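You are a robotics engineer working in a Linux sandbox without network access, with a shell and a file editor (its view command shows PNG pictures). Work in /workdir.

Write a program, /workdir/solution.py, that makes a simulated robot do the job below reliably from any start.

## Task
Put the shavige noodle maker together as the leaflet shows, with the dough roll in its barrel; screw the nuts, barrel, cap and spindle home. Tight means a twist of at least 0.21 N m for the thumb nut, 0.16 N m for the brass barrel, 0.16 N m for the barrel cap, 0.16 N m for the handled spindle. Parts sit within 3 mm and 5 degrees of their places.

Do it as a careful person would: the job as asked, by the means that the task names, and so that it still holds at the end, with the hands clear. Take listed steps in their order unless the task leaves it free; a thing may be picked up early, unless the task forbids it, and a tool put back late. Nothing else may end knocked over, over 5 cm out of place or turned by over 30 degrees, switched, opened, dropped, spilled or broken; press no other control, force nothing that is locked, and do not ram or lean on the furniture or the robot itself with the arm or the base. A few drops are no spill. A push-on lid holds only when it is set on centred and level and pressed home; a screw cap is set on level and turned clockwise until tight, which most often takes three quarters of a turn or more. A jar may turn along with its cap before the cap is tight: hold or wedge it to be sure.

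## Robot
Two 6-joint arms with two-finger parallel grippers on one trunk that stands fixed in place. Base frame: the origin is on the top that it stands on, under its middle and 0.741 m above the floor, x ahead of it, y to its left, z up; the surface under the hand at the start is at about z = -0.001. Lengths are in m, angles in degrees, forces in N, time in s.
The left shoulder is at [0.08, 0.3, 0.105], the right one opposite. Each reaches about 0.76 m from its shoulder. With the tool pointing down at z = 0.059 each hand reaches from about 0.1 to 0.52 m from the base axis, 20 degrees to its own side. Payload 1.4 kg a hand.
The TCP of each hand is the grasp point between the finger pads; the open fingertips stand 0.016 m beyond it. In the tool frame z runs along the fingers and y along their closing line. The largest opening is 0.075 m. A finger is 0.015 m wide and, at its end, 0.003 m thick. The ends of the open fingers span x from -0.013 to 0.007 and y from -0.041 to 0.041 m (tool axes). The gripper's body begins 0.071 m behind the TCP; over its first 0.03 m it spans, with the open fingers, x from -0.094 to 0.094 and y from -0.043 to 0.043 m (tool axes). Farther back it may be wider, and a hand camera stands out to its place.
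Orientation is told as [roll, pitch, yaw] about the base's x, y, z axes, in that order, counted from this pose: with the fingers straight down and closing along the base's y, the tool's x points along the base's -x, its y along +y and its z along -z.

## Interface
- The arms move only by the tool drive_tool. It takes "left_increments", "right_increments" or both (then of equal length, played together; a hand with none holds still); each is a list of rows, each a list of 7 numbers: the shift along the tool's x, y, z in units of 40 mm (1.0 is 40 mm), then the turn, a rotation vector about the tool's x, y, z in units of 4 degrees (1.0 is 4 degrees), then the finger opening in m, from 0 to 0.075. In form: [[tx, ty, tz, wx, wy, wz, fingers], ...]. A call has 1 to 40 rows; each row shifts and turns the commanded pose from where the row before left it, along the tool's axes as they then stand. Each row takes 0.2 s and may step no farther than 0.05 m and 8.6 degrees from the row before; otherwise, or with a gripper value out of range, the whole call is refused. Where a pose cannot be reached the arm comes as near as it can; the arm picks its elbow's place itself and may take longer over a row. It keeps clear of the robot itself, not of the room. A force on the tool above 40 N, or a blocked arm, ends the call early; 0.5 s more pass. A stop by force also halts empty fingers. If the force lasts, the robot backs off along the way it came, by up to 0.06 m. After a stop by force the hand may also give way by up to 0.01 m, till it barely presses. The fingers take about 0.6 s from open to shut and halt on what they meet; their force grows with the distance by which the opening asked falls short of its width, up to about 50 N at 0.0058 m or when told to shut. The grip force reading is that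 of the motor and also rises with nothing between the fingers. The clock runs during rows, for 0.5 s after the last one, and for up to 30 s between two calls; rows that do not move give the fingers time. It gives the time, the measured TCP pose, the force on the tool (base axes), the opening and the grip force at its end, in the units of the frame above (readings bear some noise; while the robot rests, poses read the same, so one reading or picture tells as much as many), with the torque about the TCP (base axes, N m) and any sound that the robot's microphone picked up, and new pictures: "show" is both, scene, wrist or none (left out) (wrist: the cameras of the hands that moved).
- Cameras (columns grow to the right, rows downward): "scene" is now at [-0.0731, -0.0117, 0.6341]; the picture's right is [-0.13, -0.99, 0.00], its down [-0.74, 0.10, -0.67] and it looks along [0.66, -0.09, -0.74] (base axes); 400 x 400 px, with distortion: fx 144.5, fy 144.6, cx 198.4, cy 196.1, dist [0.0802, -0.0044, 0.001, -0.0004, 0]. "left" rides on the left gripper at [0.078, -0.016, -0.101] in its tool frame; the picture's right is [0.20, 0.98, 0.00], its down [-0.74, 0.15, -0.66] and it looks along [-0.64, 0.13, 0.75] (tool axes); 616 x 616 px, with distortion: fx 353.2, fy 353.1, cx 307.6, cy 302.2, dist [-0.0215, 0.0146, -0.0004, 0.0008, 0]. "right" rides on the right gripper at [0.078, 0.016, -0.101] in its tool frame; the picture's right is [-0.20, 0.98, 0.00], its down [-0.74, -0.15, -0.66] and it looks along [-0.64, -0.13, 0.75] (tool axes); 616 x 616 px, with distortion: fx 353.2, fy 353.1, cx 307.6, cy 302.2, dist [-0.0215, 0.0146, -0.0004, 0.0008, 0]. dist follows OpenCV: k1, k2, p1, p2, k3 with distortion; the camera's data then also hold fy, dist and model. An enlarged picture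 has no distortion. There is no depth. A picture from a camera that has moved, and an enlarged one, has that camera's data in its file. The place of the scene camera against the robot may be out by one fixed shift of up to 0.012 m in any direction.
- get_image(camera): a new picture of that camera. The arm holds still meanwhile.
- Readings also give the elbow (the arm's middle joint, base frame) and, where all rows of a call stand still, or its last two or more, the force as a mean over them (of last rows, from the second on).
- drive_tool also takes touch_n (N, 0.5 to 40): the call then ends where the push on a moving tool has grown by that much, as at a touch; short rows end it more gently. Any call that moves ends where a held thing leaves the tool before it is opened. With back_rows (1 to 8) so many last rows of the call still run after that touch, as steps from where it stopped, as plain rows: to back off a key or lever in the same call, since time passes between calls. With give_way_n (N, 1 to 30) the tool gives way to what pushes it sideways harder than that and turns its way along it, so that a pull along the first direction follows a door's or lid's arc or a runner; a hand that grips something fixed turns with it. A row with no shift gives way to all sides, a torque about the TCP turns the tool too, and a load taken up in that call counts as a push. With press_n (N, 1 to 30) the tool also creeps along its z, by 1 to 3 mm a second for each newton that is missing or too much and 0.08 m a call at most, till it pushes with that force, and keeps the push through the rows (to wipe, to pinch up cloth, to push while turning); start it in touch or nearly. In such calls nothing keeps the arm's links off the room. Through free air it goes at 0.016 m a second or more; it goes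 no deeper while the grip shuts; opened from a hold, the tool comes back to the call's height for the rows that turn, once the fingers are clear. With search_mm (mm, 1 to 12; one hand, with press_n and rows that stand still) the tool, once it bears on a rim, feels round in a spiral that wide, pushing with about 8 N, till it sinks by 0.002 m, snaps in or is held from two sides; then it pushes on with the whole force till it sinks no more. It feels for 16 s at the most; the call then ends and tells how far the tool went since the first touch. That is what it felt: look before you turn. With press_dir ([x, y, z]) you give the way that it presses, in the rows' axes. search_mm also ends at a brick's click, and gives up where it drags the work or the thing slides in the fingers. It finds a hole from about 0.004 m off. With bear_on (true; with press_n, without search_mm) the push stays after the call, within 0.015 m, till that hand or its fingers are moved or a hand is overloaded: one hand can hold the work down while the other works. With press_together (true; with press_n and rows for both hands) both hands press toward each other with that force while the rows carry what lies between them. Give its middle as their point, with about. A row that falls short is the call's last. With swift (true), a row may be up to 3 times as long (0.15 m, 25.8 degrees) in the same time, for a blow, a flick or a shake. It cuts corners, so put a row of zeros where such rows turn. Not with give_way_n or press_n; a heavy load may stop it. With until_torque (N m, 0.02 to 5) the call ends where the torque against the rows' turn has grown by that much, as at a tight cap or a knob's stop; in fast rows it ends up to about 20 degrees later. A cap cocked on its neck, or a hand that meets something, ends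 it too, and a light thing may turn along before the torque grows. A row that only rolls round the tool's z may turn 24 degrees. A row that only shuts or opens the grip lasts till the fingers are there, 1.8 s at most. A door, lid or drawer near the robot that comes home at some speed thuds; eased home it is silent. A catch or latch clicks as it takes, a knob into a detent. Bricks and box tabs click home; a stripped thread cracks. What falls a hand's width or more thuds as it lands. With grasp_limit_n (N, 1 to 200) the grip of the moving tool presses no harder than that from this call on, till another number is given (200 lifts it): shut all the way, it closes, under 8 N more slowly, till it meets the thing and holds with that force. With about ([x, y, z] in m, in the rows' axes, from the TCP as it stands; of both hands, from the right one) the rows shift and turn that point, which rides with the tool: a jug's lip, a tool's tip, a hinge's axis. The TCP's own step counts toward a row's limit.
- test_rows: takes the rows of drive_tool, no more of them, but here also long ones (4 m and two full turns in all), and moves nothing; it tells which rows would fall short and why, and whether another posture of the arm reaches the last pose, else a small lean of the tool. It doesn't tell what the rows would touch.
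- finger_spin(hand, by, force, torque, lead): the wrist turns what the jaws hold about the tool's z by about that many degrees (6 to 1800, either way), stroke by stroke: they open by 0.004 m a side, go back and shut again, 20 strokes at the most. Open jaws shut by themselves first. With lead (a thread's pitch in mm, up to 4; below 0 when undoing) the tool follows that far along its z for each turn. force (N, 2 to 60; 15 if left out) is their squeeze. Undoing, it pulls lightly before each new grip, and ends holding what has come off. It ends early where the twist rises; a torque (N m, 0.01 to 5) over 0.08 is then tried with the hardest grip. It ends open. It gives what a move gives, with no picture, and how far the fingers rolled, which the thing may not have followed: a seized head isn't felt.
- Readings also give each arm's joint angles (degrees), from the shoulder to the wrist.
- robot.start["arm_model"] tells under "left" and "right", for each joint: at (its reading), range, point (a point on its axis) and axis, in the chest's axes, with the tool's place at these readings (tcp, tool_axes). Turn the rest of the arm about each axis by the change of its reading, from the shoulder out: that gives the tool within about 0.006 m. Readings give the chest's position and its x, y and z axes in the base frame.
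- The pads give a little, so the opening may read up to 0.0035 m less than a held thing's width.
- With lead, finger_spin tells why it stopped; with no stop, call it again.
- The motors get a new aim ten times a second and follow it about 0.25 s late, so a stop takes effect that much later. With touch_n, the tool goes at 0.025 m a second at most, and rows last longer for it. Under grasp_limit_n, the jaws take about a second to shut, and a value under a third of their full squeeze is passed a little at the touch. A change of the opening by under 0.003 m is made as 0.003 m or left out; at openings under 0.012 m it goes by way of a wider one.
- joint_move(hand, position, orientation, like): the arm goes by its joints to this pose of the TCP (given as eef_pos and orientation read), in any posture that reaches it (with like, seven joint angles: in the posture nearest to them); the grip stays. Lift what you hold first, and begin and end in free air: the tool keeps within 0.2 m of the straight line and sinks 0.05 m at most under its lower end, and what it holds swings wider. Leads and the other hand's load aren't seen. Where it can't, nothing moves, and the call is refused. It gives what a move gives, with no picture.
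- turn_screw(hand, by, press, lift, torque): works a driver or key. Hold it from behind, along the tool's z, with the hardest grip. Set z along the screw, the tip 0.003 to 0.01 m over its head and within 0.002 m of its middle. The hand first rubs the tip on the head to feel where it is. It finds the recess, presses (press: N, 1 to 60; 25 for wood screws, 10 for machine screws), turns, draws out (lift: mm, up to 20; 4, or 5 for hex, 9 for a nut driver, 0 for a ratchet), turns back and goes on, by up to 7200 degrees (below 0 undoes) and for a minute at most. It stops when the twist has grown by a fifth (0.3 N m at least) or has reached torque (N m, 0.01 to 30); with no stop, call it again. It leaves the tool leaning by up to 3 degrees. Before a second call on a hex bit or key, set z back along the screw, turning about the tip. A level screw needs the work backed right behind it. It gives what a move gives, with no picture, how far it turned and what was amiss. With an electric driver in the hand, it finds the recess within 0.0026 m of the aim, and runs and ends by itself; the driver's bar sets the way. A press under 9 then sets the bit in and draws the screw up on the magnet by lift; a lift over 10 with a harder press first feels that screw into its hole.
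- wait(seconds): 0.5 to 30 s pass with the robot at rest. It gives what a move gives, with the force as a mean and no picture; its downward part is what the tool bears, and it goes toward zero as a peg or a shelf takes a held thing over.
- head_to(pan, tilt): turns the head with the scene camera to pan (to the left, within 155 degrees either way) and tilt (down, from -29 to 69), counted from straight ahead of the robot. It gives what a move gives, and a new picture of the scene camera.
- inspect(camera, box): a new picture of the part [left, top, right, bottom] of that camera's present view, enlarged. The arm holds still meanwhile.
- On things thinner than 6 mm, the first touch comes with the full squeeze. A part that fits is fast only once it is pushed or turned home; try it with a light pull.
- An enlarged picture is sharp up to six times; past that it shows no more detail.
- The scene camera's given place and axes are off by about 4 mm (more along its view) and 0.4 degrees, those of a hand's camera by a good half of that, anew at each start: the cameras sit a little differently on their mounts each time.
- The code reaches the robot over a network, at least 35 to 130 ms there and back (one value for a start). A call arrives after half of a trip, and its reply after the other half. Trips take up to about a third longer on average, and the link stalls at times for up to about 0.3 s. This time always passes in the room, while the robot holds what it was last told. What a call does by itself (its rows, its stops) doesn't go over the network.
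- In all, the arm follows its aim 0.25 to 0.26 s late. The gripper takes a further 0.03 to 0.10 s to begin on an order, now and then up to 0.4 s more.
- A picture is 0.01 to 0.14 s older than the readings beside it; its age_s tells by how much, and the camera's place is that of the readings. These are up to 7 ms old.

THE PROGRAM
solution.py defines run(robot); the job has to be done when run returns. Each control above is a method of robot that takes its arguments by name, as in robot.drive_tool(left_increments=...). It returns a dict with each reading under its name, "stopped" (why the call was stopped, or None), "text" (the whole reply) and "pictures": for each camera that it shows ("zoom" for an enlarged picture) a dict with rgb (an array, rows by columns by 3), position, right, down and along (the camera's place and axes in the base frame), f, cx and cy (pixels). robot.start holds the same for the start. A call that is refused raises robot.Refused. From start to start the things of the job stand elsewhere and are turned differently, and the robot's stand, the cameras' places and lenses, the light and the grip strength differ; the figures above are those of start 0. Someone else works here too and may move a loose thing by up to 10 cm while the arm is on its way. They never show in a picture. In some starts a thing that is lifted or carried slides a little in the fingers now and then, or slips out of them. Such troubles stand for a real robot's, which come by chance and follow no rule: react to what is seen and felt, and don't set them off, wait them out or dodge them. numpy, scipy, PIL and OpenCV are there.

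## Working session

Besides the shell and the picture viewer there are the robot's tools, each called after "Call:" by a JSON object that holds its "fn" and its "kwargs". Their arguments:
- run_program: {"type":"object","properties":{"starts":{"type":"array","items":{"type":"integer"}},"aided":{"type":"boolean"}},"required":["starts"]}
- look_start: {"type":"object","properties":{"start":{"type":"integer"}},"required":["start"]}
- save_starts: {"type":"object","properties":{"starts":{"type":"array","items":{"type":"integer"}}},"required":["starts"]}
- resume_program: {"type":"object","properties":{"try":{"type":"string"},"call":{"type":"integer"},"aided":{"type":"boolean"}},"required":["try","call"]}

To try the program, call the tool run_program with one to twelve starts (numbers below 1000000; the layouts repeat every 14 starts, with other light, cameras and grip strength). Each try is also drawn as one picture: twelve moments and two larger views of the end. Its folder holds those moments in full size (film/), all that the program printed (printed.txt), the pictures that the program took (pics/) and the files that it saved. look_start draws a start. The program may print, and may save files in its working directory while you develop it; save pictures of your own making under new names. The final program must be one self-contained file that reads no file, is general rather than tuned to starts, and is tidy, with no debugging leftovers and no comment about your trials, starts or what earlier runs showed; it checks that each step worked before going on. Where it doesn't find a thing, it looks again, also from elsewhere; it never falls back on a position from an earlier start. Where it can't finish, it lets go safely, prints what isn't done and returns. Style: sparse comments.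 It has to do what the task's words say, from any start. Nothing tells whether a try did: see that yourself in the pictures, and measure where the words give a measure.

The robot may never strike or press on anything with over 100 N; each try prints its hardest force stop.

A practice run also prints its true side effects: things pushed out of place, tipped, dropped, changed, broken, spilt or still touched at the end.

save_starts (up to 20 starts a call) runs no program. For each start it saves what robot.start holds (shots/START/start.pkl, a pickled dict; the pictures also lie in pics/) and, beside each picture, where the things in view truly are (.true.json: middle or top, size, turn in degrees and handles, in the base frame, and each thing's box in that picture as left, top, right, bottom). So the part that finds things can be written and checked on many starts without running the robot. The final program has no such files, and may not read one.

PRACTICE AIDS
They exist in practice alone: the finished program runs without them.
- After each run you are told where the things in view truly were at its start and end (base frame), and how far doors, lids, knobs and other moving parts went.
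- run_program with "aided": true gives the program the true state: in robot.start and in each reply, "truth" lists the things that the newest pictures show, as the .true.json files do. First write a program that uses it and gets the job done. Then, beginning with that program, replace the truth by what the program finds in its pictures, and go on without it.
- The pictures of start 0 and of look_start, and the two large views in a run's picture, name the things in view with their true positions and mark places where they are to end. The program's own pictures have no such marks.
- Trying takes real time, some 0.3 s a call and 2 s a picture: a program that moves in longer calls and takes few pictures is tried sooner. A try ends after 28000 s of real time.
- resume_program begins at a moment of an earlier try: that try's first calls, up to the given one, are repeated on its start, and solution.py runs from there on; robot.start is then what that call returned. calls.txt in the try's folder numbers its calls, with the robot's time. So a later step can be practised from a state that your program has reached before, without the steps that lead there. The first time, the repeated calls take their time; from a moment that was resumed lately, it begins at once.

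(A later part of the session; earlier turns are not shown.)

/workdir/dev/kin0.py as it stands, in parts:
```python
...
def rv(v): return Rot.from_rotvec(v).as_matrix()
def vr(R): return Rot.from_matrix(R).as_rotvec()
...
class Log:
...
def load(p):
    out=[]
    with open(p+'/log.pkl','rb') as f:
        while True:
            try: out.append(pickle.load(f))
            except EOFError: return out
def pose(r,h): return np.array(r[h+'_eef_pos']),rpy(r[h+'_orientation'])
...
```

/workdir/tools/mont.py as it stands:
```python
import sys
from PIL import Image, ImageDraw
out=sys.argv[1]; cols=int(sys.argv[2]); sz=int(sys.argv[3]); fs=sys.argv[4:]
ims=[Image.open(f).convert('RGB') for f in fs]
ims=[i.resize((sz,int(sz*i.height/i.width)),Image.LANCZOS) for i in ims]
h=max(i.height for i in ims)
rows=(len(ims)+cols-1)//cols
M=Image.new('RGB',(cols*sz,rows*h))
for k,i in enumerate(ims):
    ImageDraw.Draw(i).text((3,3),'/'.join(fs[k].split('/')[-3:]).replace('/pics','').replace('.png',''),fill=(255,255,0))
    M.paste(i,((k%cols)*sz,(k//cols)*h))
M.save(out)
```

```bash
cd /workdir; ls runs/004_start0; cut -c1-230 runs/004_start0/printed.txt | sed -n '1,2p;21,92p' | sed 's/real [0-9.]* //; s/\[0, 0, 0\] //'; python3 tools/mont.py v/a.png 3 616 $(ls runs/004_start0/pics/*.png | tail -n 9)
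```

```text
calls.txt
film
film.png
log.pkl
pics
printed.txt
solution.py
/workdir/runs/004_start0 True
1 t 0.8 cmd [ 0.3978 -0.2942  0.1205] [8.00000000e-01 1.60000000e+00 4.96961669e-17] err mm [0.1 0.4 0. ] deg [-0.  -0.   0.1] F [0.5, -0.4, 0.5] [0.03, -0.01, -0.02] None [0.6, 26.2, 0.0, 73.5, 81.8, 89.2, 0.5]
right_elbow: [0.197, -0.2989, 0.342]
right joints allow a turn about the tool's z of: [120.0, -120.0]
chest position: [0.0002, 0.0, 0.105]
chest axes: [[1.0, 0.0, 0.0], [0.0, 1.0, 0.0], [0.0, 0.0, 1.0]]
head pan, tilt: [-7.7, 47.9]
dict_keys(['stopped', 'text', 'time', 'left_eef_pos', 'left_orientation', 'left_contact_force', 'left_mean force', 'left_ft_torque', 'left_width', 'left_gripper_force', 'left_joint angles', 'left_elbow', 'right_eef_pos', 'right_or
1 t 1.7 cmd [ 0.3978 -0.2942  0.1205] [8.00000000e-01 1.60000000e+00 4.96961669e-17] err mm [0.1 0.4 0. ] deg [-0.  -0.   0.1] F [-0.2, 0.3, 0.1] [0.01, -0.03, 0.01] None [0.6, 26.2, 0.0, 73.5, 81.8, 89.2, 0.5]
4 t 2.9 cmd [ 0.35 -0.25  0.2 ] err mm [ 23.2 -23.3 -46.2] deg [0.8 1.6 0.4] F [-0.4, 0.1, -1.6] [0.05, -0.05, 0.05] None [3.9, 21.3, 0.0, 72.9, 87.3, 89.1, 3.5]
1 t 3.8 cmd [ 0.35 -0.25  0.2 ] err mm [ 23.3 -23.3 -46.3] deg [0.8 1.6 0.4] F [0.8, -0.6, -2.4] [0.05, -0.06, 0.03] None [3.9, 21.3, 0.0, 72.9, 87.3, 89.1, 3.5]
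6 t 5.6 cmd [ 0.35 -0.25  0.2 ] err mm [ 23.3 -23.3 -46.3] deg [0.8 1.6 0.4] F [-0.1, 0.1, -1.7] [0.06, -0.06, 0.03] None [3.9, 21.3, 0.0, 72.9, 87.3, 89.1, 3.5]
1 t 6.4 cmd [ 0.351 -0.25   0.2  ] err mm [ 23.  -21.9 -44.7] deg [0.8 1.3 0.4] F [-0.5, -1.3, -1.6] [0.02, -0.08, 0.09] None [4.1, 21.3, 0.0, 72.5, 87.4, 89.1, 3.7]
1 t 7.3 cmd [ 0.352 -0.25   0.2  ] err mm [ 22.6 -21.8 -44.3] deg [0.8 1.1 0.4] F [-1.7, -0.4, -2.8] [0.06, -0.07, 0.07] None [4.1, 21.3, 0.0, 72.3, 87.4, 89.1, 3.7]
1 t 8.1 cmd [ 0.353 -0.25   0.2  ] err mm [ 22.3 -22.  -43.7] deg [0.8 1.  0.4] F [-5.3, -1.2, -3.8] [0.03, -0.05, 0.06] None [4.1, 21.4, 0.0, 72.2, 87.4, 89.1, 3.7]
1 t 9.0 cmd [ 0.354 -0.25   0.2  ] err mm [ 22.7 -21.3 -42.5] deg [0.7 0.6 0.2] F [-0.2, -0.4, -1.2] [0.09, -0.01, 0.06] None [4.3, 21.3, 0.0, 71.8, 87.4, 89.3, 4.1]
1 t 9.8 cmd [ 0.355 -0.25   0.2  ] err mm [ 22.1 -20.7 -41.6] deg [0.7 0.5 0.2] F [-7.7, -1.0, -4.1] [0.1, -0.09, 0.09] None [4.3, 21.4, 0.0, 71.5, 87.5, 89.2, 4.2]
1 t 10.7 cmd [ 0.356 -0.25   0.2  ] err mm [ 22.2 -20.8 -40.9] deg [0.7 0.2 0.2] F [-4.7, -0.7, -3.2] [0.05, -0.06, 0.03] None [4.3, 21.4, 0.0, 71.3, 87.4, 89.3, 4.1]
1 t 11.5 cmd [ 0.357 -0.25   0.2  ] err mm [ 22.  -20.8 -40.3] deg [0.7 0.  0.2] F [-4.6, -0.6, -2.8] [0.06, -0.08, 0.07] None [4.3, 21.5, 0.0, 71.1, 87.4, 89.3, 4.1]
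1 t 12.4 cmd [ 0.358 -0.25   0.2  ] err mm [ 21.7 -20.7 -40.9] deg [0.7 0.  0.2] F [-4.9, -0.4, -3.1] [0.06, -0.02, 0.04] None [4.3, 21.6, 0.0, 71.0, 87.4, 89.3, 4.1]
1 t 13.2 cmd [ 0.359 -0.25   0.2  ] err mm [ 21.8 -20.7 -40.3] deg [0.8 0.  0.2] F [-7.7, -0.5, -4.5] [0.08, -0.03, 0.04] None [4.3, 21.9, 0.0, 70.5, 87.6, 89.3, 4.1]
1 t 14.1 cmd [ 0.36 -0.25  0.2 ] err mm [ 21.3 -20.6 -40.4] deg [ 0.8 -0.1  0.2] F [-3.7, -0.9, -3.2] [0.04, -0.04, 0.02] None [4.3, 22.0, 0.0, 70.3, 87.6, 89.3, 4.1]
1 t 14.9 cmd [ 0.358 -0.25   0.2  ] err mm [ 23.6 -20.1 -40.3] deg [ 0.8 -0.2  0.2] F [-0.6, -1.0, -0.6] [-0.01, 0.04, -0.03] None [4.3, 21.9, 0.0, 70.3, 87.5, 89.2, 4.1]
1 t 15.8 cmd [ 0.356 -0.25   0.2  ] err mm [ 24.5 -20.3 -41.2] deg [0.8 0.1 0.2] F [3.1, -1.2, 1.7] [0.02, -0.01, 0.02] None [4.3, 21.9, 0.0, 70.6, 87.5, 89.2, 4.1]
1 t 16.7 cmd [ 0.354 -0.25   0.2  ] err mm [ 24.4 -20.4 -43.3] deg [0.7 0.7 0.2] F [3.7, 0.4, 2.0] [0.01, -0.04, 0.02] None [4.3, 21.9, 0.0, 71.3, 87.5, 89.2, 4.1]
1 t 17.6 cmd [ 0.352 -0.25   0.2  ] err mm [ 25.2 -20.4 -42.8] deg [0.7 0.6 0.2] F [5.2, -0.1, 2.4] [0.0, 0.0, 0.01] None [4.3, 21.6, 0.0, 71.5, 87.5, 89.2, 4.1]
1 t 18.4 cmd [ 0.35 -0.25  0.2 ] err mm [ 25.2 -20.6 -41.8] deg [0.7 0.6 0.2] F [3.1, -0.4, 2.4] [0.05, -0.03, 0.01] None [4.3, 21.1, 0.0, 72.0, 87.5, 89.2, 4.1]
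1 t 19.2 cmd [ 0.348 -0.25   0.2  ] err mm [ 24.4 -20.9 -41.5] deg [0.7 0.8 0.2] F [4.0, -0.4, 1.5] [0.11, 0.0, 0.04] None [4.3, 20.6, 0.0, 72.7, 87.4, 89.2, 4.1]
1 t 20.1 cmd [ 0.346 -0.25   0.2  ] err mm [ 24.3 -21.2 -41.4] deg [0.7 0.9 0.2] F [4.9, -1.2, 2.8] [-0.01, 0.02, 0.03] None [4.3, 20.1, 0.0, 73.3, 87.4, 89.2, 4.1]
1 t 20.9 cmd [ 0.344 -0.25   0.2  ] err mm [ 24.5 -21.  -40.8] deg [0.7 0.9 0.2] F [4.8, 0.0, 1.4] [0.04, 0.02, 0.03] None [4.4, 19.7, 0.0, 73.7, 87.4, 89.2, 4.1]
1 t 21.7 cmd [ 0.342 -0.25   0.2  ] err mm [ 24.3 -20.6 -41.1] deg [0.7 1.1 0.3] F [3.5, -0.1, 2.1] [0.06, 0.05, 0.05] None [4.5, 19.3, 0.0, 74.3, 87.4, 89.2, 4.2]
1 t 22.6 cmd [ 0.34 -0.25  0.2 ] err mm [ 22.8 -20.7 -40.6] deg [0.7 1.2 0.3] F [2.3, -0.4, 1.5] [0.07, 0.04, 0.03] None [4.5, 18.7, 0.0, 75.1, 87.3, 89.2, 4.2]
1 t 23.4 cmd [ 0.34  -0.248  0.2  ] err mm [ 22.4 -20.8 -41. ] deg [0.7 1.3 0.4] F [3.6, -0.4, 1.2] [0.03, 0.04, 0.07] None [4.8, 18.6, 0.0, 75.3, 87.3, 89.2, 4.4]
1 t 24.3 cmd [ 0.34  -0.246  0.2  ] err mm [ 22.5 -20.9 -41.1] deg [0.7 1.3 0.4] F [3.5, -1.1, 1.8] [0.04, 0.06, 0.08] None [5.1, 18.6, 0.0, 75.3, 87.3, 89.2, 4.7]
1 t 25.1 cmd [ 0.34  -0.244  0.2  ] err mm [ 21.9 -21.4 -40.8] deg [0.7 1.3 0.3] F [1.9, -1.1, -0.1] [0.05, 0.03, 0.08] None [5.4, 18.6, 0.0, 75.3, 87.3, 89.2, 5.0]
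1 t 26.0 cmd [ 0.34  -0.242  0.2  ] err mm [ 21.7 -21.4 -40.8] deg [0.7 1.3 0.3] F [2.2, -0.6, 0.5] [0.01, -0.01, 0.05] None [5.7, 18.6, 0.0, 75.3, 87.3, 89.2, 5.4]
1 t 26.8 cmd [ 0.34 -0.24  0.2 ] err mm [ 21.5 -20.4 -41. ] deg [0.7 1.3 0.4] F [-2.5, -0.9, -2.4] [0.05, -0.02, 0.05] None [6.2, 18.7, 0.0, 75.2, 87.4, 89.2, 5.8]
1 t 27.7 cmd [ 0.34  -0.238  0.2  ] err mm [ 21.5 -21.1 -40.9] deg [0.7 1.3 0.4] F [2.1, -0.3, 0.7] [0.03, 0.03, 0.06] None [6.4, 18.7, 0.0, 75.2, 87.3, 89.2, 6.0]
1 t 28.6 cmd [ 0.34  -0.236  0.2  ] err mm [ 21.2 -21.5 -40.7] deg [0.7 1.3 0.4] F [2.3, -0.3, 1.5] [0.02, 0.04, 0.06] None [6.7, 18.7, 0.0, 75.2, 87.3, 89.2, 6.3]
1 t 29.4 cmd [ 0.34  -0.234  0.2  ] err mm [ 21.  -21.6 -41. ] deg [0.7 1.3 0.3] F [1.5, -0.6, 0.6] [0.03, 0.01, 0.07] None [7.0, 18.7, 0.0, 75.2, 87.3, 89.2, 6.7]
1 t 30.2 cmd [ 0.34  -0.232  0.2  ] err mm [ 20.9 -22.1 -41.1] deg [0.7 1.4 0.3] F [-3.3, -1.6, -2.2] [0.06, 0.01, 0.1] None [7.3, 18.7, 0.0, 75.2, 87.4, 89.2, 6.9]
1 t 31.1 cmd [ 0.34 -0.23  0.2 ] err mm [ 20.5 -20.9 -40.8] deg [0.7 1.3 0.4] F [1.0, -0.6, -0.1] [0.04, 0.03, 0.05] None [7.8, 18.7, 0.0, 75.2, 87.3, 89.2, 7.4]
1 t 31.9 cmd [ 0.34  -0.232  0.2  ] err mm [ 20.6 -19.6 -40.9] deg [0.7 1.3 0.3] F [0.8, -1.2, 0.6] [0.04, 0.03, -0.02] None [7.6, 18.7, 0.0, 75.2, 87.3, 89.2, 7.3]
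1 t 32.8 cmd [ 0.34  -0.234  0.2  ] err mm [ 20.7 -18.6 -40.8] deg [0.6 1.3 0.2] F [1.4, 1.1, 0.4] [0.04, 0.01, -0.09] None [7.4, 18.7, 0.0, 75.2, 87.3, 89.2, 7.3]
1 t 33.6 cmd [ 0.34  -0.236  0.2  ] err mm [ 20.8 -17.8 -40.9] deg [ 0.6  1.3 -0. ] F [2.6, 1.5, 1.5] [0.06, 0.04, -0.05] None [7.2, 18.7, 0.0, 75.2, 87.3, 89.2, 7.2]
1 t 34.5 cmd [ 0.34  -0.238  0.2  ] err mm [ 21.4 -17.8 -40.8] deg [ 0.6  1.3 -0.1] F [0.4, 1.3, -0.9] [0.04, 0.06, -0.05] None [6.9, 18.7, 0.0, 75.2, 87.3, 89.2, 7.0]
1 t 35.3 cmd [ 0.34 -0.24  0.2 ] err mm [ 21.2 -17.8 -41. ] deg [ 0.6  1.3 -0.1] F [-1.5, 0.8, -1.2] [0.06, 0.02, -0.07] None [6.6, 18.7, 0.0, 75.2, 87.3, 89.2, 6.7]
1 t 36.2 cmd [ 0.34  -0.242  0.2  ] err mm [ 22.1 -17.6 -41. ] deg [ 0.7  1.2 -0.1] F [3.7, 1.1, 2.1] [0.01, 0.07, -0.07] None [6.2, 18.6, 0.0, 75.3, 87.2, 89.2, 6.4]
1 t 37.0 cmd [ 0.34  -0.244  0.2  ] err mm [ 22.2 -17.8 -41. ] deg [ 0.7  1.2 -0.1] F [3.8, 1.1, 1.9] [0.05, 0.04, -0.09] None [5.9, 18.6, 0.0, 75.3, 87.2, 89.2, 6.0]
1 t 37.9 cmd [ 0.34  -0.246  0.2  ] err mm [ 22.4 -18.  -41.1] deg [ 0.7  1.2 -0.1] F [4.1, 1.3, 1.7] [0.03, 0.05, -0.07] None [5.6, 18.6, 0.0, 75.3, 87.2, 89.2, 5.7]
1 t 38.7 cmd [ 0.34  -0.248  0.2  ] err mm [ 22.6 -18.4 -41.2] deg [ 0.7  1.2 -0.2] F [3.1, 1.4, 1.8] [0.04, 0.06, -0.05] None [5.2, 18.6, 0.0, 75.3, 87.2, 89.2, 5.3]
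1 t 39.6 cmd [ 0.34 -0.25  0.2 ] err mm [ 21.9 -18.5 -41.2] deg [ 0.7  1.2 -0.2] F [4.6, 1.1, 2.2] [0.02, 0.05, -0.05] None [4.8, 18.5, 0.0, 75.5, 87.2, 89.2, 5.0]
1 t 40.4 cmd [ 0.34  -0.25   0.198] err mm [ 22.1 -18.4 -40.9] deg [ 0.7  1.2 -0.1] F [4.6, 0.1, 2.1] [0.04, 0.04, -0.05] None [4.8, 18.5, 0.0, 75.9, 86.8, 89.2, 5.0]
1 t 41.3 cmd [ 0.34  -0.25   0.196] err mm [ 21.7 -18.5 -41.4] deg [ 0.7  1.3 -0.1] F [5.5, 1.0, 2.1] [0.03, 0.07, -0.1] None [4.8, 18.3, 0.0, 76.8, 86.2, 89.2, 5.0]
1 t 42.1 cmd [ 0.34  -0.25   0.194] err mm [ 21.7 -18.2 -41.5] deg [ 0.7  1.3 -0.1] F [4.4, 0.7, 2.2] [0.06, 0.03, -0.05] None [4.9, 18.3, 0.0, 77.3, 85.7, 89.2, 5.0]
1 t 43.0 cmd [ 0.34  -0.25   0.192] err mm [ 22.  -18.8 -40.6] deg [ 0.7  1.3 -0.1] F [4.4, 1.3, 2.6] [0.03, 0.1, -0.04] None [4.8, 18.3, 0.0, 77.5, 85.4, 89.2, 4.9]
1 t 43.8 cmd [ 0.34 -0.25  0.19] err mm [ 22.3 -18.3 -40.8] deg [ 0.7  1.3 -0.1] F [4.1, 0.5, 2.9] [0.01, 0.12, -0.01] None [4.9, 18.3, 0.0, 78.0, 84.9, 89.2, 4.9]
1 t 44.6 cmd [ 0.34  -0.25   0.188] err mm [ 22.5 -18.5 -40.4] deg [ 0.7  1.3 -0.1] F [4.5, 0.0, 2.2] [0.06, 0.05, -0.02] None [4.8, 18.3, 0.0, 78.4, 84.5, 89.2, 4.9]
1 t 45.5 cmd [ 0.34  -0.25   0.186] err mm [ 22.  -18.7 -41.4] deg [ 0.7  1.3 -0.1] F [2.1, 0.6, 0.6] [0.03, 0.03, -0.04] None [4.8, 18.1, 0.0, 79.4, 83.8, 89.2, 4.9]
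1 t 46.4 cmd [ 0.34  -0.25   0.184] err mm [ 21.7 -18.3 -41.2] deg [ 0.7  1.3 -0.1] F [5.4, 1.5, 2.7] [0.06, 0.11, 0.0] None [4.8, 17.9, 0.0, 79.9, 83.4, 89.2, 4.9]
1 t 47.2 cmd [ 0.34  -0.25   0.182] err mm [ 21.5 -18.6 -41.2] deg [ 0.6  1.4 -0.1] F [4.2, 0.9, 1.3] [0.0, 0.06, -0.04] None [4.8, 17.9, 0.0, 80.4, 83.0, 89.2, 4.9]
1 t 48.0 cmd [ 0.34 -0.25  0.18] err mm [ 21.6 -18.5 -41.4] deg [ 0.6  1.4 -0.1] F [4.3, 0.0, 2.4] [0.08, 0.11, -0.02] None [4.8, 17.9, 0.0, 80.9, 82.5, 89.2, 4.9]
1 t 48.9 cmd [ 0.34  -0.25   0.182] err mm [ 21.4 -18.5 -43.4] deg [ 0.6  1.4 -0.1] F [2.1, 0.4, 0.5] [0.02, -0.02, -0.02] None [4.8, 17.9, 0.0, 80.9, 82.5, 89.2, 4.9]
1 t 49.7 cmd [ 0.34  -0.25   0.184] err mm [ 21.1 -18.7 -45.2] deg [ 0.6  1.5 -0.1] F [-2.3, 0.8, -3.8] [0.07, -0.02, -0.04] None [4.8, 18.0, 0.0, 80.8, 82.7, 89.2, 4.9]
1 t 50.6 cmd [ 0.34  -0.25   0.186] err mm [ 22.  -18.5 -45.3] deg [ 0.7  1.3 -0.1] F [-4.3, 0.1, -3.9] [0.04, -0.07, -0.05] None [4.8, 18.0, 0.0, 80.4, 82.9, 89.2, 4.9]
1 t 51.4 cmd [ 0.34  -0.25   0.188] err mm [ 22.7 -18.4 -44. ] deg [ 0.7  1.  -0.1] F [-1.7, 0.2, -1.6] [0.06, -0.07, -0.05] None [4.8, 18.0, 0.0, 79.5, 83.4, 89.2, 4.9]
1 t 52.3 cmd [ 0.34 -0.25  0.19] err mm [ 21.9 -18.5 -45.2] deg [ 0.7  1.2 -0.1] F [-0.5, 0.4, -2.0] [0.03, -0.04, -0.02] None [4.8, 18.0, 0.0, 79.4, 83.7, 89.2, 4.9]
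1 t 53.1 cmd [ 0.34  -0.25   0.192] err mm [ 21.8 -18.6 -44.7] deg [ 0.7  1.2 -0.1] F [-0.9, 0.4, -1.9] [0.05, -0.03, -0.03] None [4.8, 18.0, 0.0, 78.9, 84.3, 89.2, 4.9]
1 t 54.0 cmd [ 0.34  -0.25   0.194] err mm [ 22.3 -18.2 -44.1] deg [ 0.7  1.  -0.1] F [-0.5, 0.8, -1.7] [0.05, -0.05, -0.04] None [4.8, 18.0, 0.0, 78.2, 84.7, 89.2, 4.9]
1 t 54.9 cmd [ 0.34  -0.25   0.196] err mm [ 22.1 -18.7 -43.2] deg [ 0.7  1.  -0.1] F [-0.8, 0.1, -2.6] [0.09, -0.05, -0.03] None [4.8, 18.0, 0.0, 77.5, 85.4, 89.2, 4.9]
1 t 55.7 cmd [ 0.34  -0.25   0.198] err mm [ 22.1 -18.6 -44.1] deg [ 0.7  0.9 -0.1] F [-1.7, 0.0, -2.1] [0.06, -0.04, -0.06] None [4.8, 18.0, 0.0, 77.3, 85.6, 89.2, 4.9]
1 t 56.5 cmd [ 0.34 -0.25  0.2 ] err mm [ 22.4 -18.6 -43.3] deg [ 0.7  0.8 -0.1] F [-2.2, -0.2, -2.2] [0.07, -0.08, -0.03] None [4.8, 18.0, 0.0, 76.6, 86.1, 89.2, 4.9]
{'stopped': None, 'text': 'right hand would fall short: row 1 (row 1: joint 4 at its end (1 is at the shoulder); short by 0.381 m and 0.0 degrees; no clear posture reaches the last pose from here)', 'right hand would fall short': 
8 t 58.9 cmd [ 0.33 -0.04  0.15] [0, 0, 30] err mm [ 19.7 -21.7 -34.1] deg [1.1 0.5 0. ] F [-8.2, -6.7, -4.6] [0.05, -0.08, 0.0] None [38.0, 33.9, 0.0, 62.5, 83.3, 88.8, 8.0]
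```

View /workdir/v/a.png

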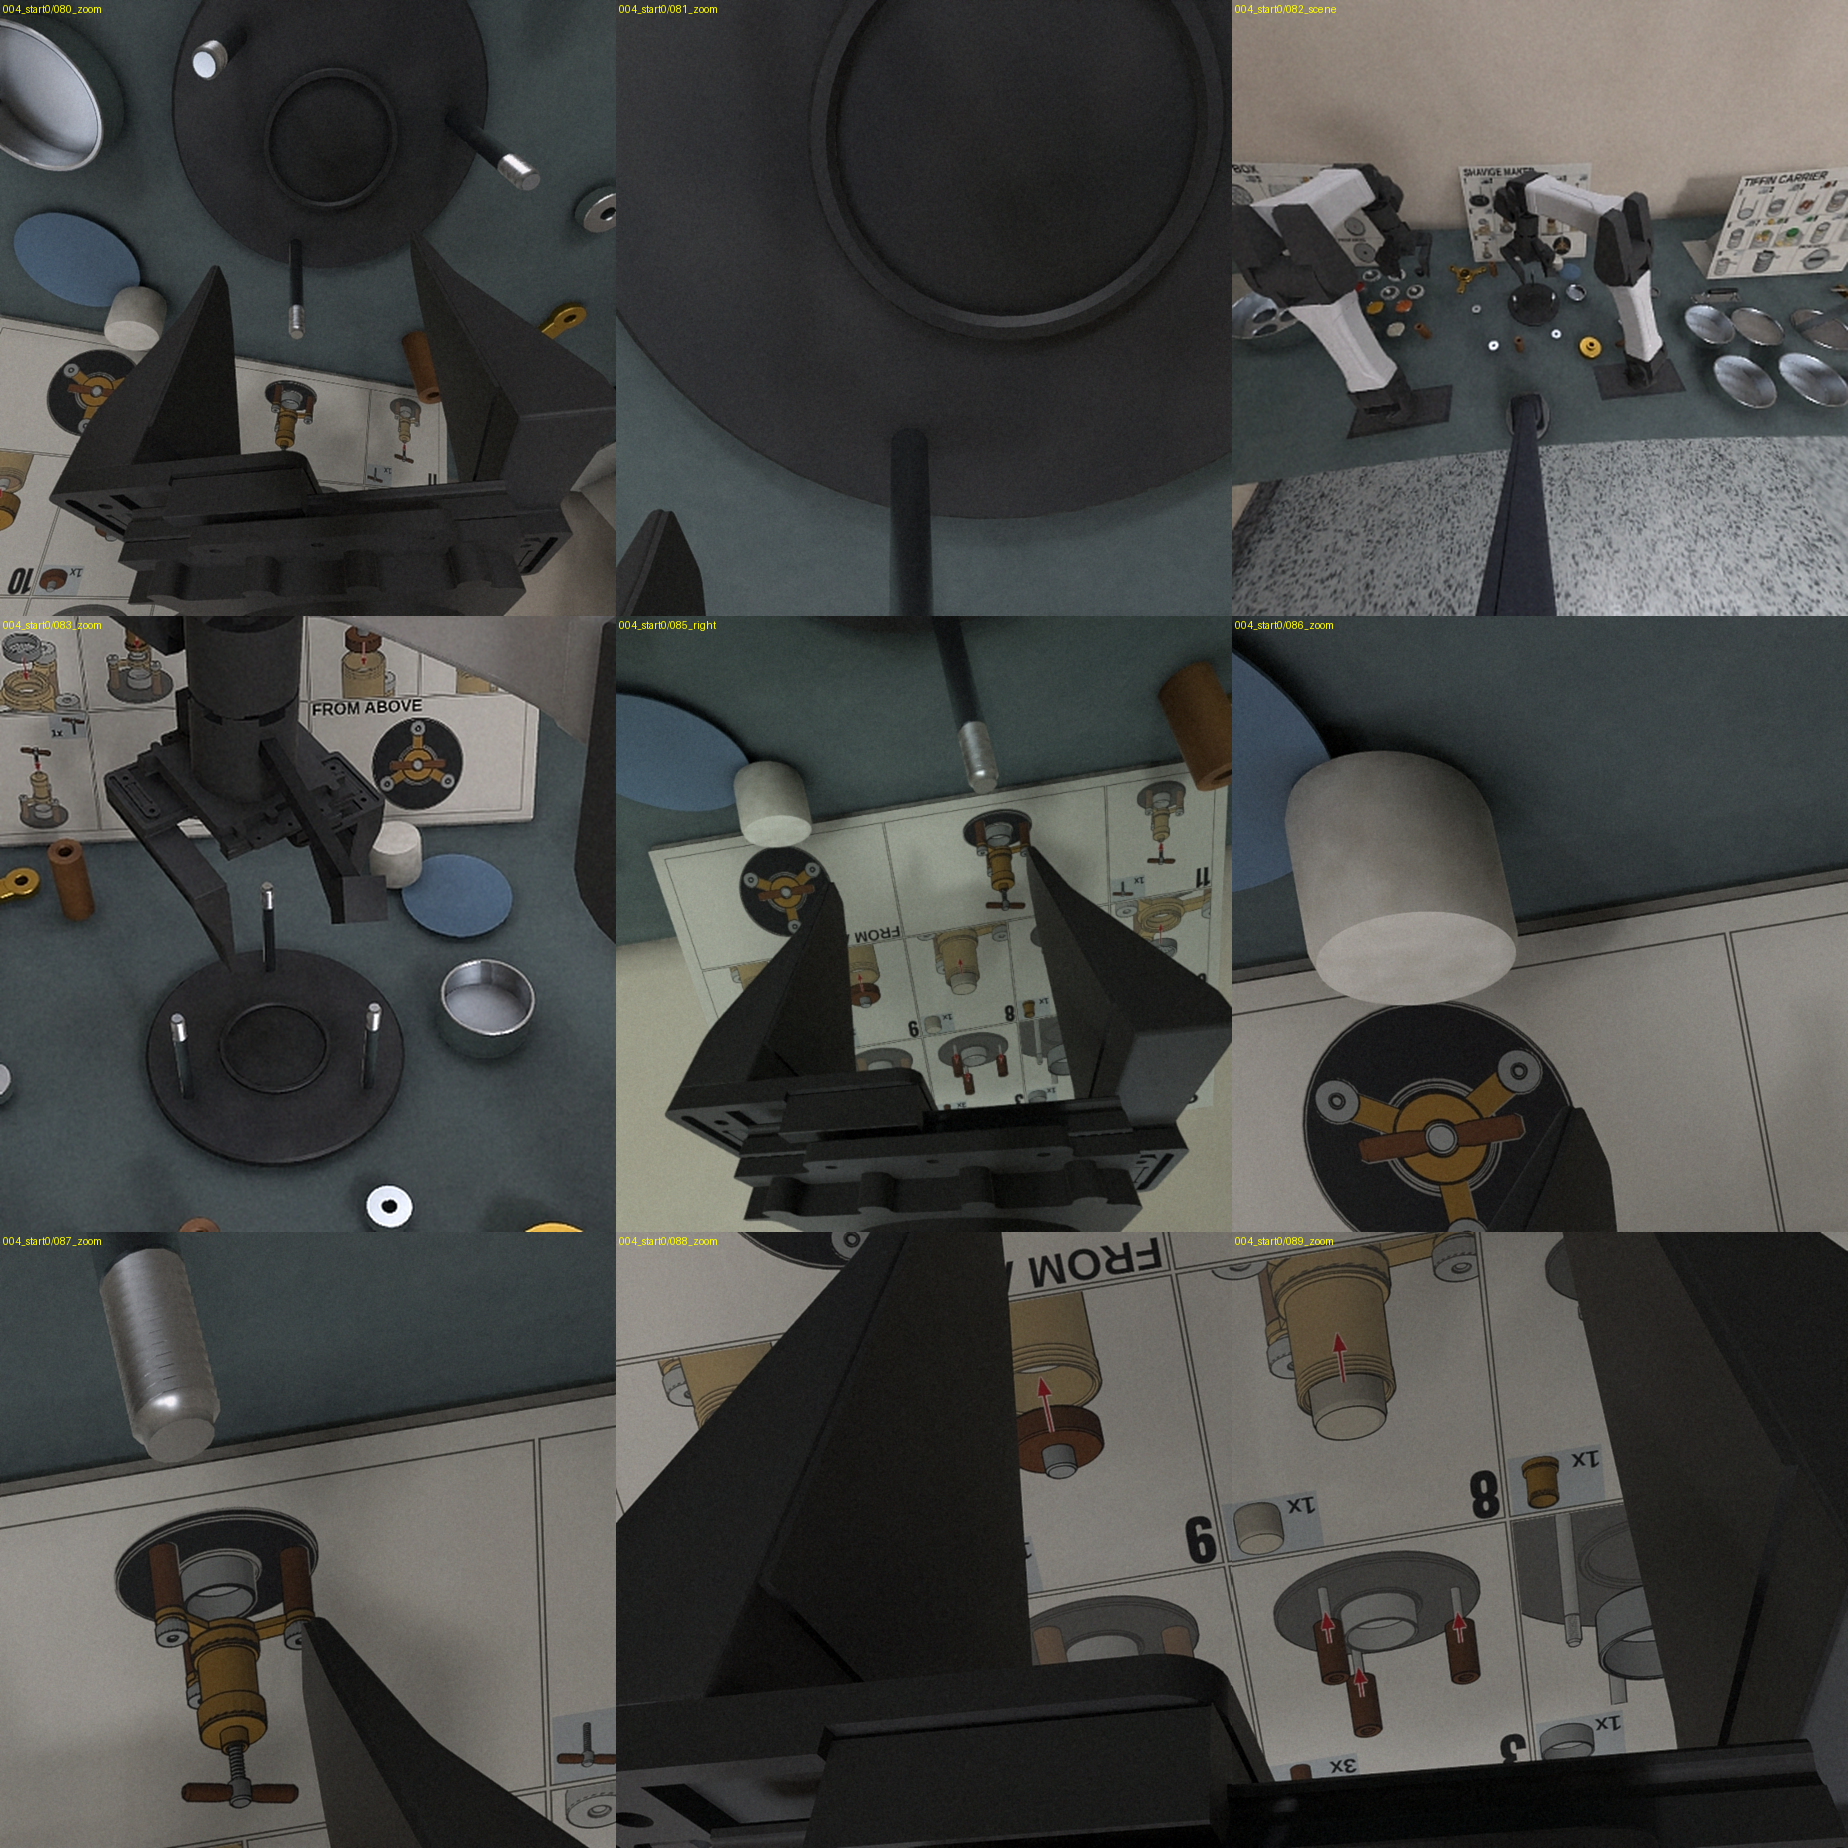

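```bash
cd /workdir; ls runs/004_start0/pics | wc -l; cat > /tmp/a.py <<'E'
import sys; sys.path.insert(0,'dev')
from kin0 import *
L=load('runs/004_start0')
m=L[0][2]['arm_model']['right']
def fk(m,q):
    R=np.eye(3);t=np.zeros(3);pts=[];ax=[]
    for i in range(7):
        if i==2: continue
        a=np.array(m['axis'][i]);a/=np.linalg.norm(a);p=np.array(m['point'][i])
        pts.append(R@p+t+[0,0,.105]);ax.append(R@a)
        Ri=rv(a*np.radians(q[i]-m['at'][i]))
        t=t+R@(p-Ri@p);R=R@Ri
    return R@m['tcp']+t+[0,0,.105],R@np.array(m['tool_axes']).T,np.array(pts),np.array(ax)
np.set_printoptions(precision=4,suppress=True)
for s in (0,1,5):
  st=pickle.load(open(f'shots/{s}/start.pkl','rb'))
  for h in ('left','right'):
    p,R,P,A=fk(st['arm_model'][h],[0,0,0,90,0,90,0]); print(s,h,p,P.ravel())
    if s==0: print(R,A)
for n,k,r in L[::12]+L[-8:]:
    if 'right_eef_pos' in r:
        p,R,_,_=fk(m,r['right_joint angles']); q,Q=pose(r,'right'); print((p-q)*1e3,np.degrees(vr(R@Q.T)))
for n,k,r in L[-8:]:
    print(n,[t for t in r['truth'] if t['name'] in('press base',)], len(r['truth']))
# max height for tilt
best={}
for q2 in np.arange(-60,110,1.):
  for q3 in np.arange(2,175,1.):
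    for tilt in (0,5,10,20,30,45):
      q4=90-tilt-q2-(q3-90)
      if abs(q4)>87.4: continue
      best.setdefault(tilt,[]).append((q2,q3,q4))
P0=fk(m,[0,0,0,90,0,90,0]); 
def r2(v,a): 
    a=np.radians(a); return np.stack([v[0]*np.cos(a)+v[2]*np.sin(a),-v[0]*np.sin(a)+v[2]*np.cos(a)],-1)
for tilt,v in best.items():
    v=np.array(v); P=P0[2]
    X=P[1][[0,2]]+r2(P[2]-P[1],v[:,0])+r2(P[3]-P[2],v[:,0]+v[:,1]-90)+r2(P0[0]-P[3],v.sum(1)-90)
    X[:,0]-=0.06
    print(tilt,' '.join('%.2f:%.3f'%(r,X[abs(X[:,0]-r)<.004,1].max()) for r in np.arange(0.1,0.7,0.04) if (abs(X[:,0]-r)<.004).any()))
E
python3 /tmp/a.py
```

```text
26
0 left [0.5652 0.3    0.3851] [0.06   0.3    0.0641 0.08   0.3    0.105  0.08   0.3    0.3691 0.3249
 0.3    0.429  0.3989 0.3    0.4686 0.4342 0.3    0.4291]
[[-0.      0.0001  1.    ]
 [-0.0001  1.     -0.    ]
 [-1.     -0.     -0.0001]] [[ 0.      0.     -1.    ]
 [ 0.      1.      0.    ]
 [ 0.      1.      0.    ]
 [ 0.      1.     -0.    ]
 [ 0.0001 -0.      1.    ]
 [-1.      0.      0.0001]]
0 right [ 0.5653 -0.3001  0.385 ] [ 0.06   -0.3     0.0641  0.08   -0.3     0.105   0.08   -0.3     0.369
  0.325  -0.3     0.429   0.399  -0.3     0.4685  0.4342 -0.3     0.429 ]
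[[-0. -0.  1.]
 [ 0.  1. -0.]
 [-1.  0. -0.]] [[ 0.      0.      1.    ]
 [ 0.0001  1.      0.    ]
 [ 0.0001  1.     -0.    ]
 [ 0.0001  1.     -0.    ]
 [-0.0001 -0.     -1.    ]
 [ 1.     -0.     -0.    ]]
1 left [0.5653 0.3    0.3851] [0.06   0.3    0.0641 0.08   0.3    0.105  0.08   0.3    0.369  0.325
 0.2999 0.4291 0.399  0.3    0.4686 0.4343 0.3    0.4291]
1 right [ 0.5653 -0.2999  0.3851] [ 0.06   -0.3     0.0641  0.08   -0.3     0.105   0.08   -0.3     0.369
  0.325  -0.3     0.4291  0.3989 -0.3     0.4686  0.4343 -0.3     0.4291]
5 left [0.5653 0.3    0.3851] [0.06   0.3    0.0641 0.08   0.3    0.105  0.08   0.3    0.369  0.325
 0.2999 0.4291 0.399  0.3    0.4686 0.4343 0.3    0.4291]
5 right [ 0.5653 -0.3     0.3851] [ 0.06   -0.3     0.0641  0.08   -0.2999  0.105   0.08   -0.3     0.369
  0.325  -0.2999  0.4291  0.399  -0.3     0.4686  0.4343 -0.3     0.4291]
[ 0.0581 -0.1891  0.1518] [-0.01   -0.0914 -0.0044]
[ 0.0565 -0.0574 -0.5368] [ 0.0011  0.0518 -0.0043]
[-0.2063  0.2128  0.2829] [ 0.0278 -0.0422 -0.0054]
[ 0.171  -0.3216 -0.1202] [-0.056  -0.0066 -0.0045]
[-0.0262  0.204  -0.2619] [-0.0132  0.0666 -0.0052]
[ 0.3474 -0.056  -0.1631] [ 0.0061 -0.0339 -0.0052]
[-0.0004 -0.1637 -0.1118] [-0.0745  0.0249 -0.0034]
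[ 0.1323 -0.2996 -0.1408] [-0.0575 -0.018  -0.1054]
head_to [{'name': 'press base', 'centre': [0.329, -0.049, 0.046], 'size': [0.17, 0.17, 0.095], 'yaw': -93.0, 'tilt': 0, 'foot_top_z': [-0.001, 0.094]}] 16
inspect [{'name': 'press base', 'centre': [0.329, -0.049, 0.046], 'size': [0.17, 0.17, 0.095], 'yaw': -93.0, 'tilt': 0, 'foot_top_z': [-0.001, 0.094]}] 16
drive_tool [{'name': 'press base', 'centre': [0.329, -0.049, 0.046], 'size': [0.17, 0.17, 0.095], 'yaw': -93.0, 'tilt': 0, 'foot_top_z': [-0.001, 0.094]}] 16
get_image [{'name': 'press base', 'centre': [0.329, -0.049, 0.046], 'size': [0.17, 0.17, 0.095], 'yaw': -93.0, 'tilt': 0, 'foot_top_z': [-0.001, 0.094]}] 16
inspect [{'name': 'press base', 'centre': [0.329, -0.049, 0.046], 'size': [0.17, 0.17, 0.095], 'yaw': -93.0, 'tilt': 0, 'foot_top_z': [-0.001, 0.094]}] 16
inspect [{'name': 'press base', 'centre': [0.329, -0.049, 0.046], 'size': [0.17, 0.17, 0.095], 'yaw': -93.0, 'tilt': 0, 'foot_top_z': [-0.001, 0.094]}] 16
inspect [{'name': 'press base', 'centre': [0.329, -0.049, 0.046], 'size': [0.17, 0.17, 0.095], 'yaw': -93.0, 'tilt': 0, 'foot_top_z': [-0.001, 0.094]}] 16
inspect [{'name': 'press base', 'centre': [0.329, -0.049, 0.046], 'size': [0.17, 0.17, 0.095], 'yaw': -93.0, 'tilt': 0, 'foot_top_z': [-0.001, 0.094]}] 16
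45 0.10:0.286 0.14:0.323 0.18:0.348 0.22:0.365 0.26:0.373 0.30:0.376 0.34:0.374 0.38:0.365 0.42:0.350 0.46:0.324 0.50:0.293 0.54:0.255 0.58:0.207 0.62:0.142 0.66:0.041
30 0.10:0.223 0.14:0.256 0.18:0.279 0.22:0.293 0.26:0.302 0.30:0.304 0.34:0.300 0.38:0.289 0.42:0.273 0.46:0.245 0.50:0.206 0.54:0.151 0.58:0.076 0.62:-0.077
20 0.10:0.189 0.14:0.219 0.18:0.240 0.22:0.251 0.26:0.257 0.30:0.256 0.34:0.250 0.38:0.238 0.42:0.217 0.46:0.186 0.50:0.141 0.54:0.065 0.58:-0.105
10 0.10:0.166 0.14:0.189 0.18:0.204 0.22:0.212 0.26:0.214 0.30:0.210 0.34:0.200 0.38:0.183 0.42:0.158 0.46:0.120 0.50:0.053
5 0.10:0.157 0.14:0.175 0.18:0.187 0.22:0.194 0.26:0.194 0.30:0.187 0.34:0.175 0.38:0.154 0.42:0.126 0.46:0.082 0.50:-0.006
0 0.10:0.147 0.14:0.163 0.18:0.172 0.22:0.176 0.26:0.173 0.30:0.166 0.34:0.149 0.38:0.125 0.42:0.092 0.46:0.036
```

```bash
cd /workdir
cat > dev/a_geom.py <<'E'
import cv2
import numpy as np
from scipy import ndimage
from scipy.optimize import least_squares
from scipy.spatial import ConvexHull
from scipy.spatial.transform import Rotation

MM = 0.001
DEG = np.pi / 180
X, Y, Z = np.eye(3)
DOWN = np.diag([-1.0, 1.0, -1.0])
norm = np.linalg.norm


class Trouble(Exception):
    """A step did not work out."""


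def unit(v):
    return v / np.maximum(norm(v, axis=-1, keepdims=True), 1e-12)


def rot(vector):
    return Rotation.from_rotvec(vector).as_matrix()


def rotvec(matrix):
    return Rotation.from_matrix(matrix).as_rotvec()


def frame(p=(0, 0, 0), R=np.eye(3)):
    p, R = np.asarray(p, float), np.asarray(R, float)
    T = np.zeros(np.broadcast_shapes(p.shape[:-1], R.shape[:-2]) + (4, 4))
    T[..., :3, :3], T[..., :3, 3], T[..., 3, 3] = R, p, 1
    return T


def inv(T):
    return np.linalg.inv(T)


def apply(T, points):
    return np.asarray(points) @ T[:3, :3].T + T[:3, 3]


def shifted(T, by):
    return frame(by) @ T


def nudged(T, twist):
    """T shifted and turned about its own origin, both along the outer axes."""
    return frame(T[:3, 3] + twist[:3], rot(twist[3:]) @ T[:3, :3])


def gap(T, U):
    """The twist that takes T to U."""
    return np.r_[U[:3, 3] - T[:3, 3], rotvec(U[:3, :3] @ T[:3, :3].T)]


def turned(T, point, vector):
    return frame(point, rot(vector)) @ frame(-np.asarray(point)) @ T


def swing(a, b):
    """The shortest rotation vector from direction a to direction b."""
    axis = np.cross(a, b)
    return unit(axis) * np.arctan2(norm(axis), np.dot(a, b))


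def heading(v):
    return np.arctan2(v[1], v[0])


def wrap(angle, period=2 * np.pi):
    return (angle + period / 2) % period - period / 2


def grip_axes(yaw, lean):
    """Tool axes with a level closing line and the fingers leaning towards the heading yaw."""
    return rot(np.multiply.outer(yaw, Z)) @ rot(np.multiply.outer(-lean, Y)) @ DOWN
E
cat > dev/chain.py <<'E'
from a_geom import *


class Chain:
    """Kinematics of one arm: a yaw joint, three parallel pitch joints, a side tilt and a roll."""

    NEUTRAL = np.array([0, 0, 90, 0, 90, 0]) * DEG
    USED = [0, 1, 3, 4, 5, 6]

    def __init__(self, model, chest):
        self.points = np.array(model["point"])[self.USED] + chest
        self.axes = unit(np.array(model["axis"])[self.USED])
        self.limits = np.array(model["range"])[self.USED] * DEG
        self.zero = np.array(model["at"])[self.USED] * DEG
        self.home = frame(np.add(model["tcp"], chest), rot(rotvec(np.array(model["tool_axes"]).T)))
        links = self.links(self.NEUTRAL)
        self.points = np.array([apply(L, p) for L, p in zip(links, self.points)])
        self.axes = np.round([L[:3, :3] @ a for L, a in zip(links, self.axes)])
        self.home = links[-1] @ self.home
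        self.zero = self.NEUTRAL
        self.wrist = np.array([self.points[4, 0], self.points[0, 1], self.points[5, 2]])

    def links(self, q):
        T, links = np.eye(4), []
        for j, (point, axis) in enumerate(zip(self.points, self.axes)):
            R = rot(np.multiply.outer(q[..., j] - self.zero[j], axis))
            T = T @ frame(point - R @ point, R)
            links.append(T)
        return np.stack(links, -3)

    def forward(self, q):
        return self.links(q)[..., -1, :, :] @ self.home

    def inverse(self, T):
        """Joint angles for tool poses, elbow up; nan where out of reach."""
        G = T @ inv(self.home)
        R = G[..., :3, :3]
        w = R @ self.wrist + G[..., :3, 3] - self.points[0]
        yaw = np.arctan2(w[..., 1], w[..., 0])
        R = rot(np.multiply.outer(-yaw, Z)) @ R
        pitch = np.arctan2(-R[..., 2, 0], R[..., 0, 0])
        side = np.arcsin(np.clip(R[..., 1, 0], -1, 1))
        roll = np.arctan2(-R[..., 1, 2], R[..., 1, 1])
        foot, upper, fore, hand = np.diff(np.vstack([self.points[:4], self.wrist]) @ [1, 0, -1j])
        span = np.hypot(w[..., 0], w[..., 1]) - 1j * w[..., 2] - foot - hand * np.exp(1j * pitch)
        cos = (abs(span) ** 2 - abs(upper) ** 2 - abs(fore) ** 2) / (2 * abs(upper * fore))
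        elbow = np.arccos(np.clip(cos, -1, 1)) - np.angle(fore / upper)
        shoulder = np.angle(span / (upper + fore * np.exp(1j * elbow)))
        q = np.stack([yaw, shoulder, elbow, wrap(pitch - shoulder - elbow), side, roll], -1)
        return np.where((abs(cos) < 1)[..., None], q * self.axes.sum(1) + self.zero, np.nan)

    def margin(self, q):
        """How far the nearest joint is from the end of its range."""
        return np.nan_to_num(np.minimum(q - self.limits[:, 0], self.limits[:, 1] - q), nan=-1.0).min(-1)
E
cat > dev/simple.py <<'E'
from chain import *
from kin0 import Log, load
def read(r,h): return frame(r[h+'_eef_pos'],Rotation.from_euler('xyz',r[h+'_orientation'],degrees=True).as_matrix()@DOWN)
def jm(robot,h,T,ch):
    q=ch.inverse(T)
    if ch.margin(q)<1.5*DEG: print('unreachable',h,T[:3,3],np.round(q/DEG)); return None
    try:
        return robot.joint_move(hand=h,position=T[:3,3].tolist(),orientation=Rotation.from_matrix(T[:3,:3]@DOWN).as_euler('xyz',degrees=True).tolist(),like=np.insert(q/DEG,2,0).tolist())
    except robot.Refused as e: print('refused',e)
def campose(p): return frame(p['position'],rot(rotvec(np.array([p['right'],p['down'],p['along']]).T)))
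E
cat > solution.py <<'E'
import sys; sys.path.insert(0,'/workdir/dev')
from simple import *
def run(robot):
    robot=Log(robot); s=robot.start
    ch={h:Chain(s['arm_model'][h],s['chest position']) for h in ('left','right')}
    def go(h,p,yaw,lean):
        T=frame(p,grip_axes(yaw*DEG,lean*DEG)); r=jm(robot,h,T,ch[h])
        if r: print(h,p,yaw,lean,'t',r['time'],'real %.1f'%r['real'],np.round(gap(T,read(r,h))/np.r_[[MM]*3,[DEG]*3],1),r[h+'_contact_force'],r['stopped'])
        return r
    for h,y in (('left',.3),('right',-.3)):
        go(h,[0.35,y,0.14],0,10)
        go(h,[0.36,y,0.38],0,65)
        for w in (0.075,0.05,0.025,0.0,0.075):
            r=robot.drive_tool(**{h+'_increments':[[0]*6+[w]]*3}); print(r[h+'_width'],r[h+'_gripper_force'])
            robot.inspect(camera=h,box=[0,0,616,616])
            robot.inspect(camera=h,box=[170,190,450,470])
    if abs(s['head pan, tilt'][0]+7.7)>0.01: return
    go('left',[0.35,0.14,0.30],-90,50)
    for yaw,lean in ((0,50),(90,50),(50,50)):
        go('right',[0.35,-0.12,0.24],yaw,lean)
        robot.inspect(camera='left',box=[0,0,616,616])
        robot.inspect(camera='left',box=[200,130,420,350])
E
python3 - <<'E'
import sys; sys.path.insert(0,'/workdir/dev')
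from simple import *
L=load('/workdir/runs/004_start0'); s=L[0][2]
for h in ('left','right'):
    c=Chain(s['arm_model'][h],s['chest position'])
    q=np.random.uniform(-1,1,(5,6))*.7+c.NEUTRAL
    print(abs(c.inverse(c.forward(q))-q).max(), c.inverse(read(L[-6][2],h))/DEG, L[-6][2][h+'_joint angles'])
E
```

```text
9.24713919641107e-05 [ 0.60137151 25.10087951 76.20667414 79.28261357 89.39655271  0.69848807] [0.6, 25.1, 0.0, 76.2, 79.3, 89.4, 0.7]
0.0001108183023409981 [ 33.72635987  18.04335508  90.24815606  41.58079771 104.90962693
  24.06090842] [33.7, 18.1, 0.0, 90.2, 41.6, 105.0, 24.1]
```

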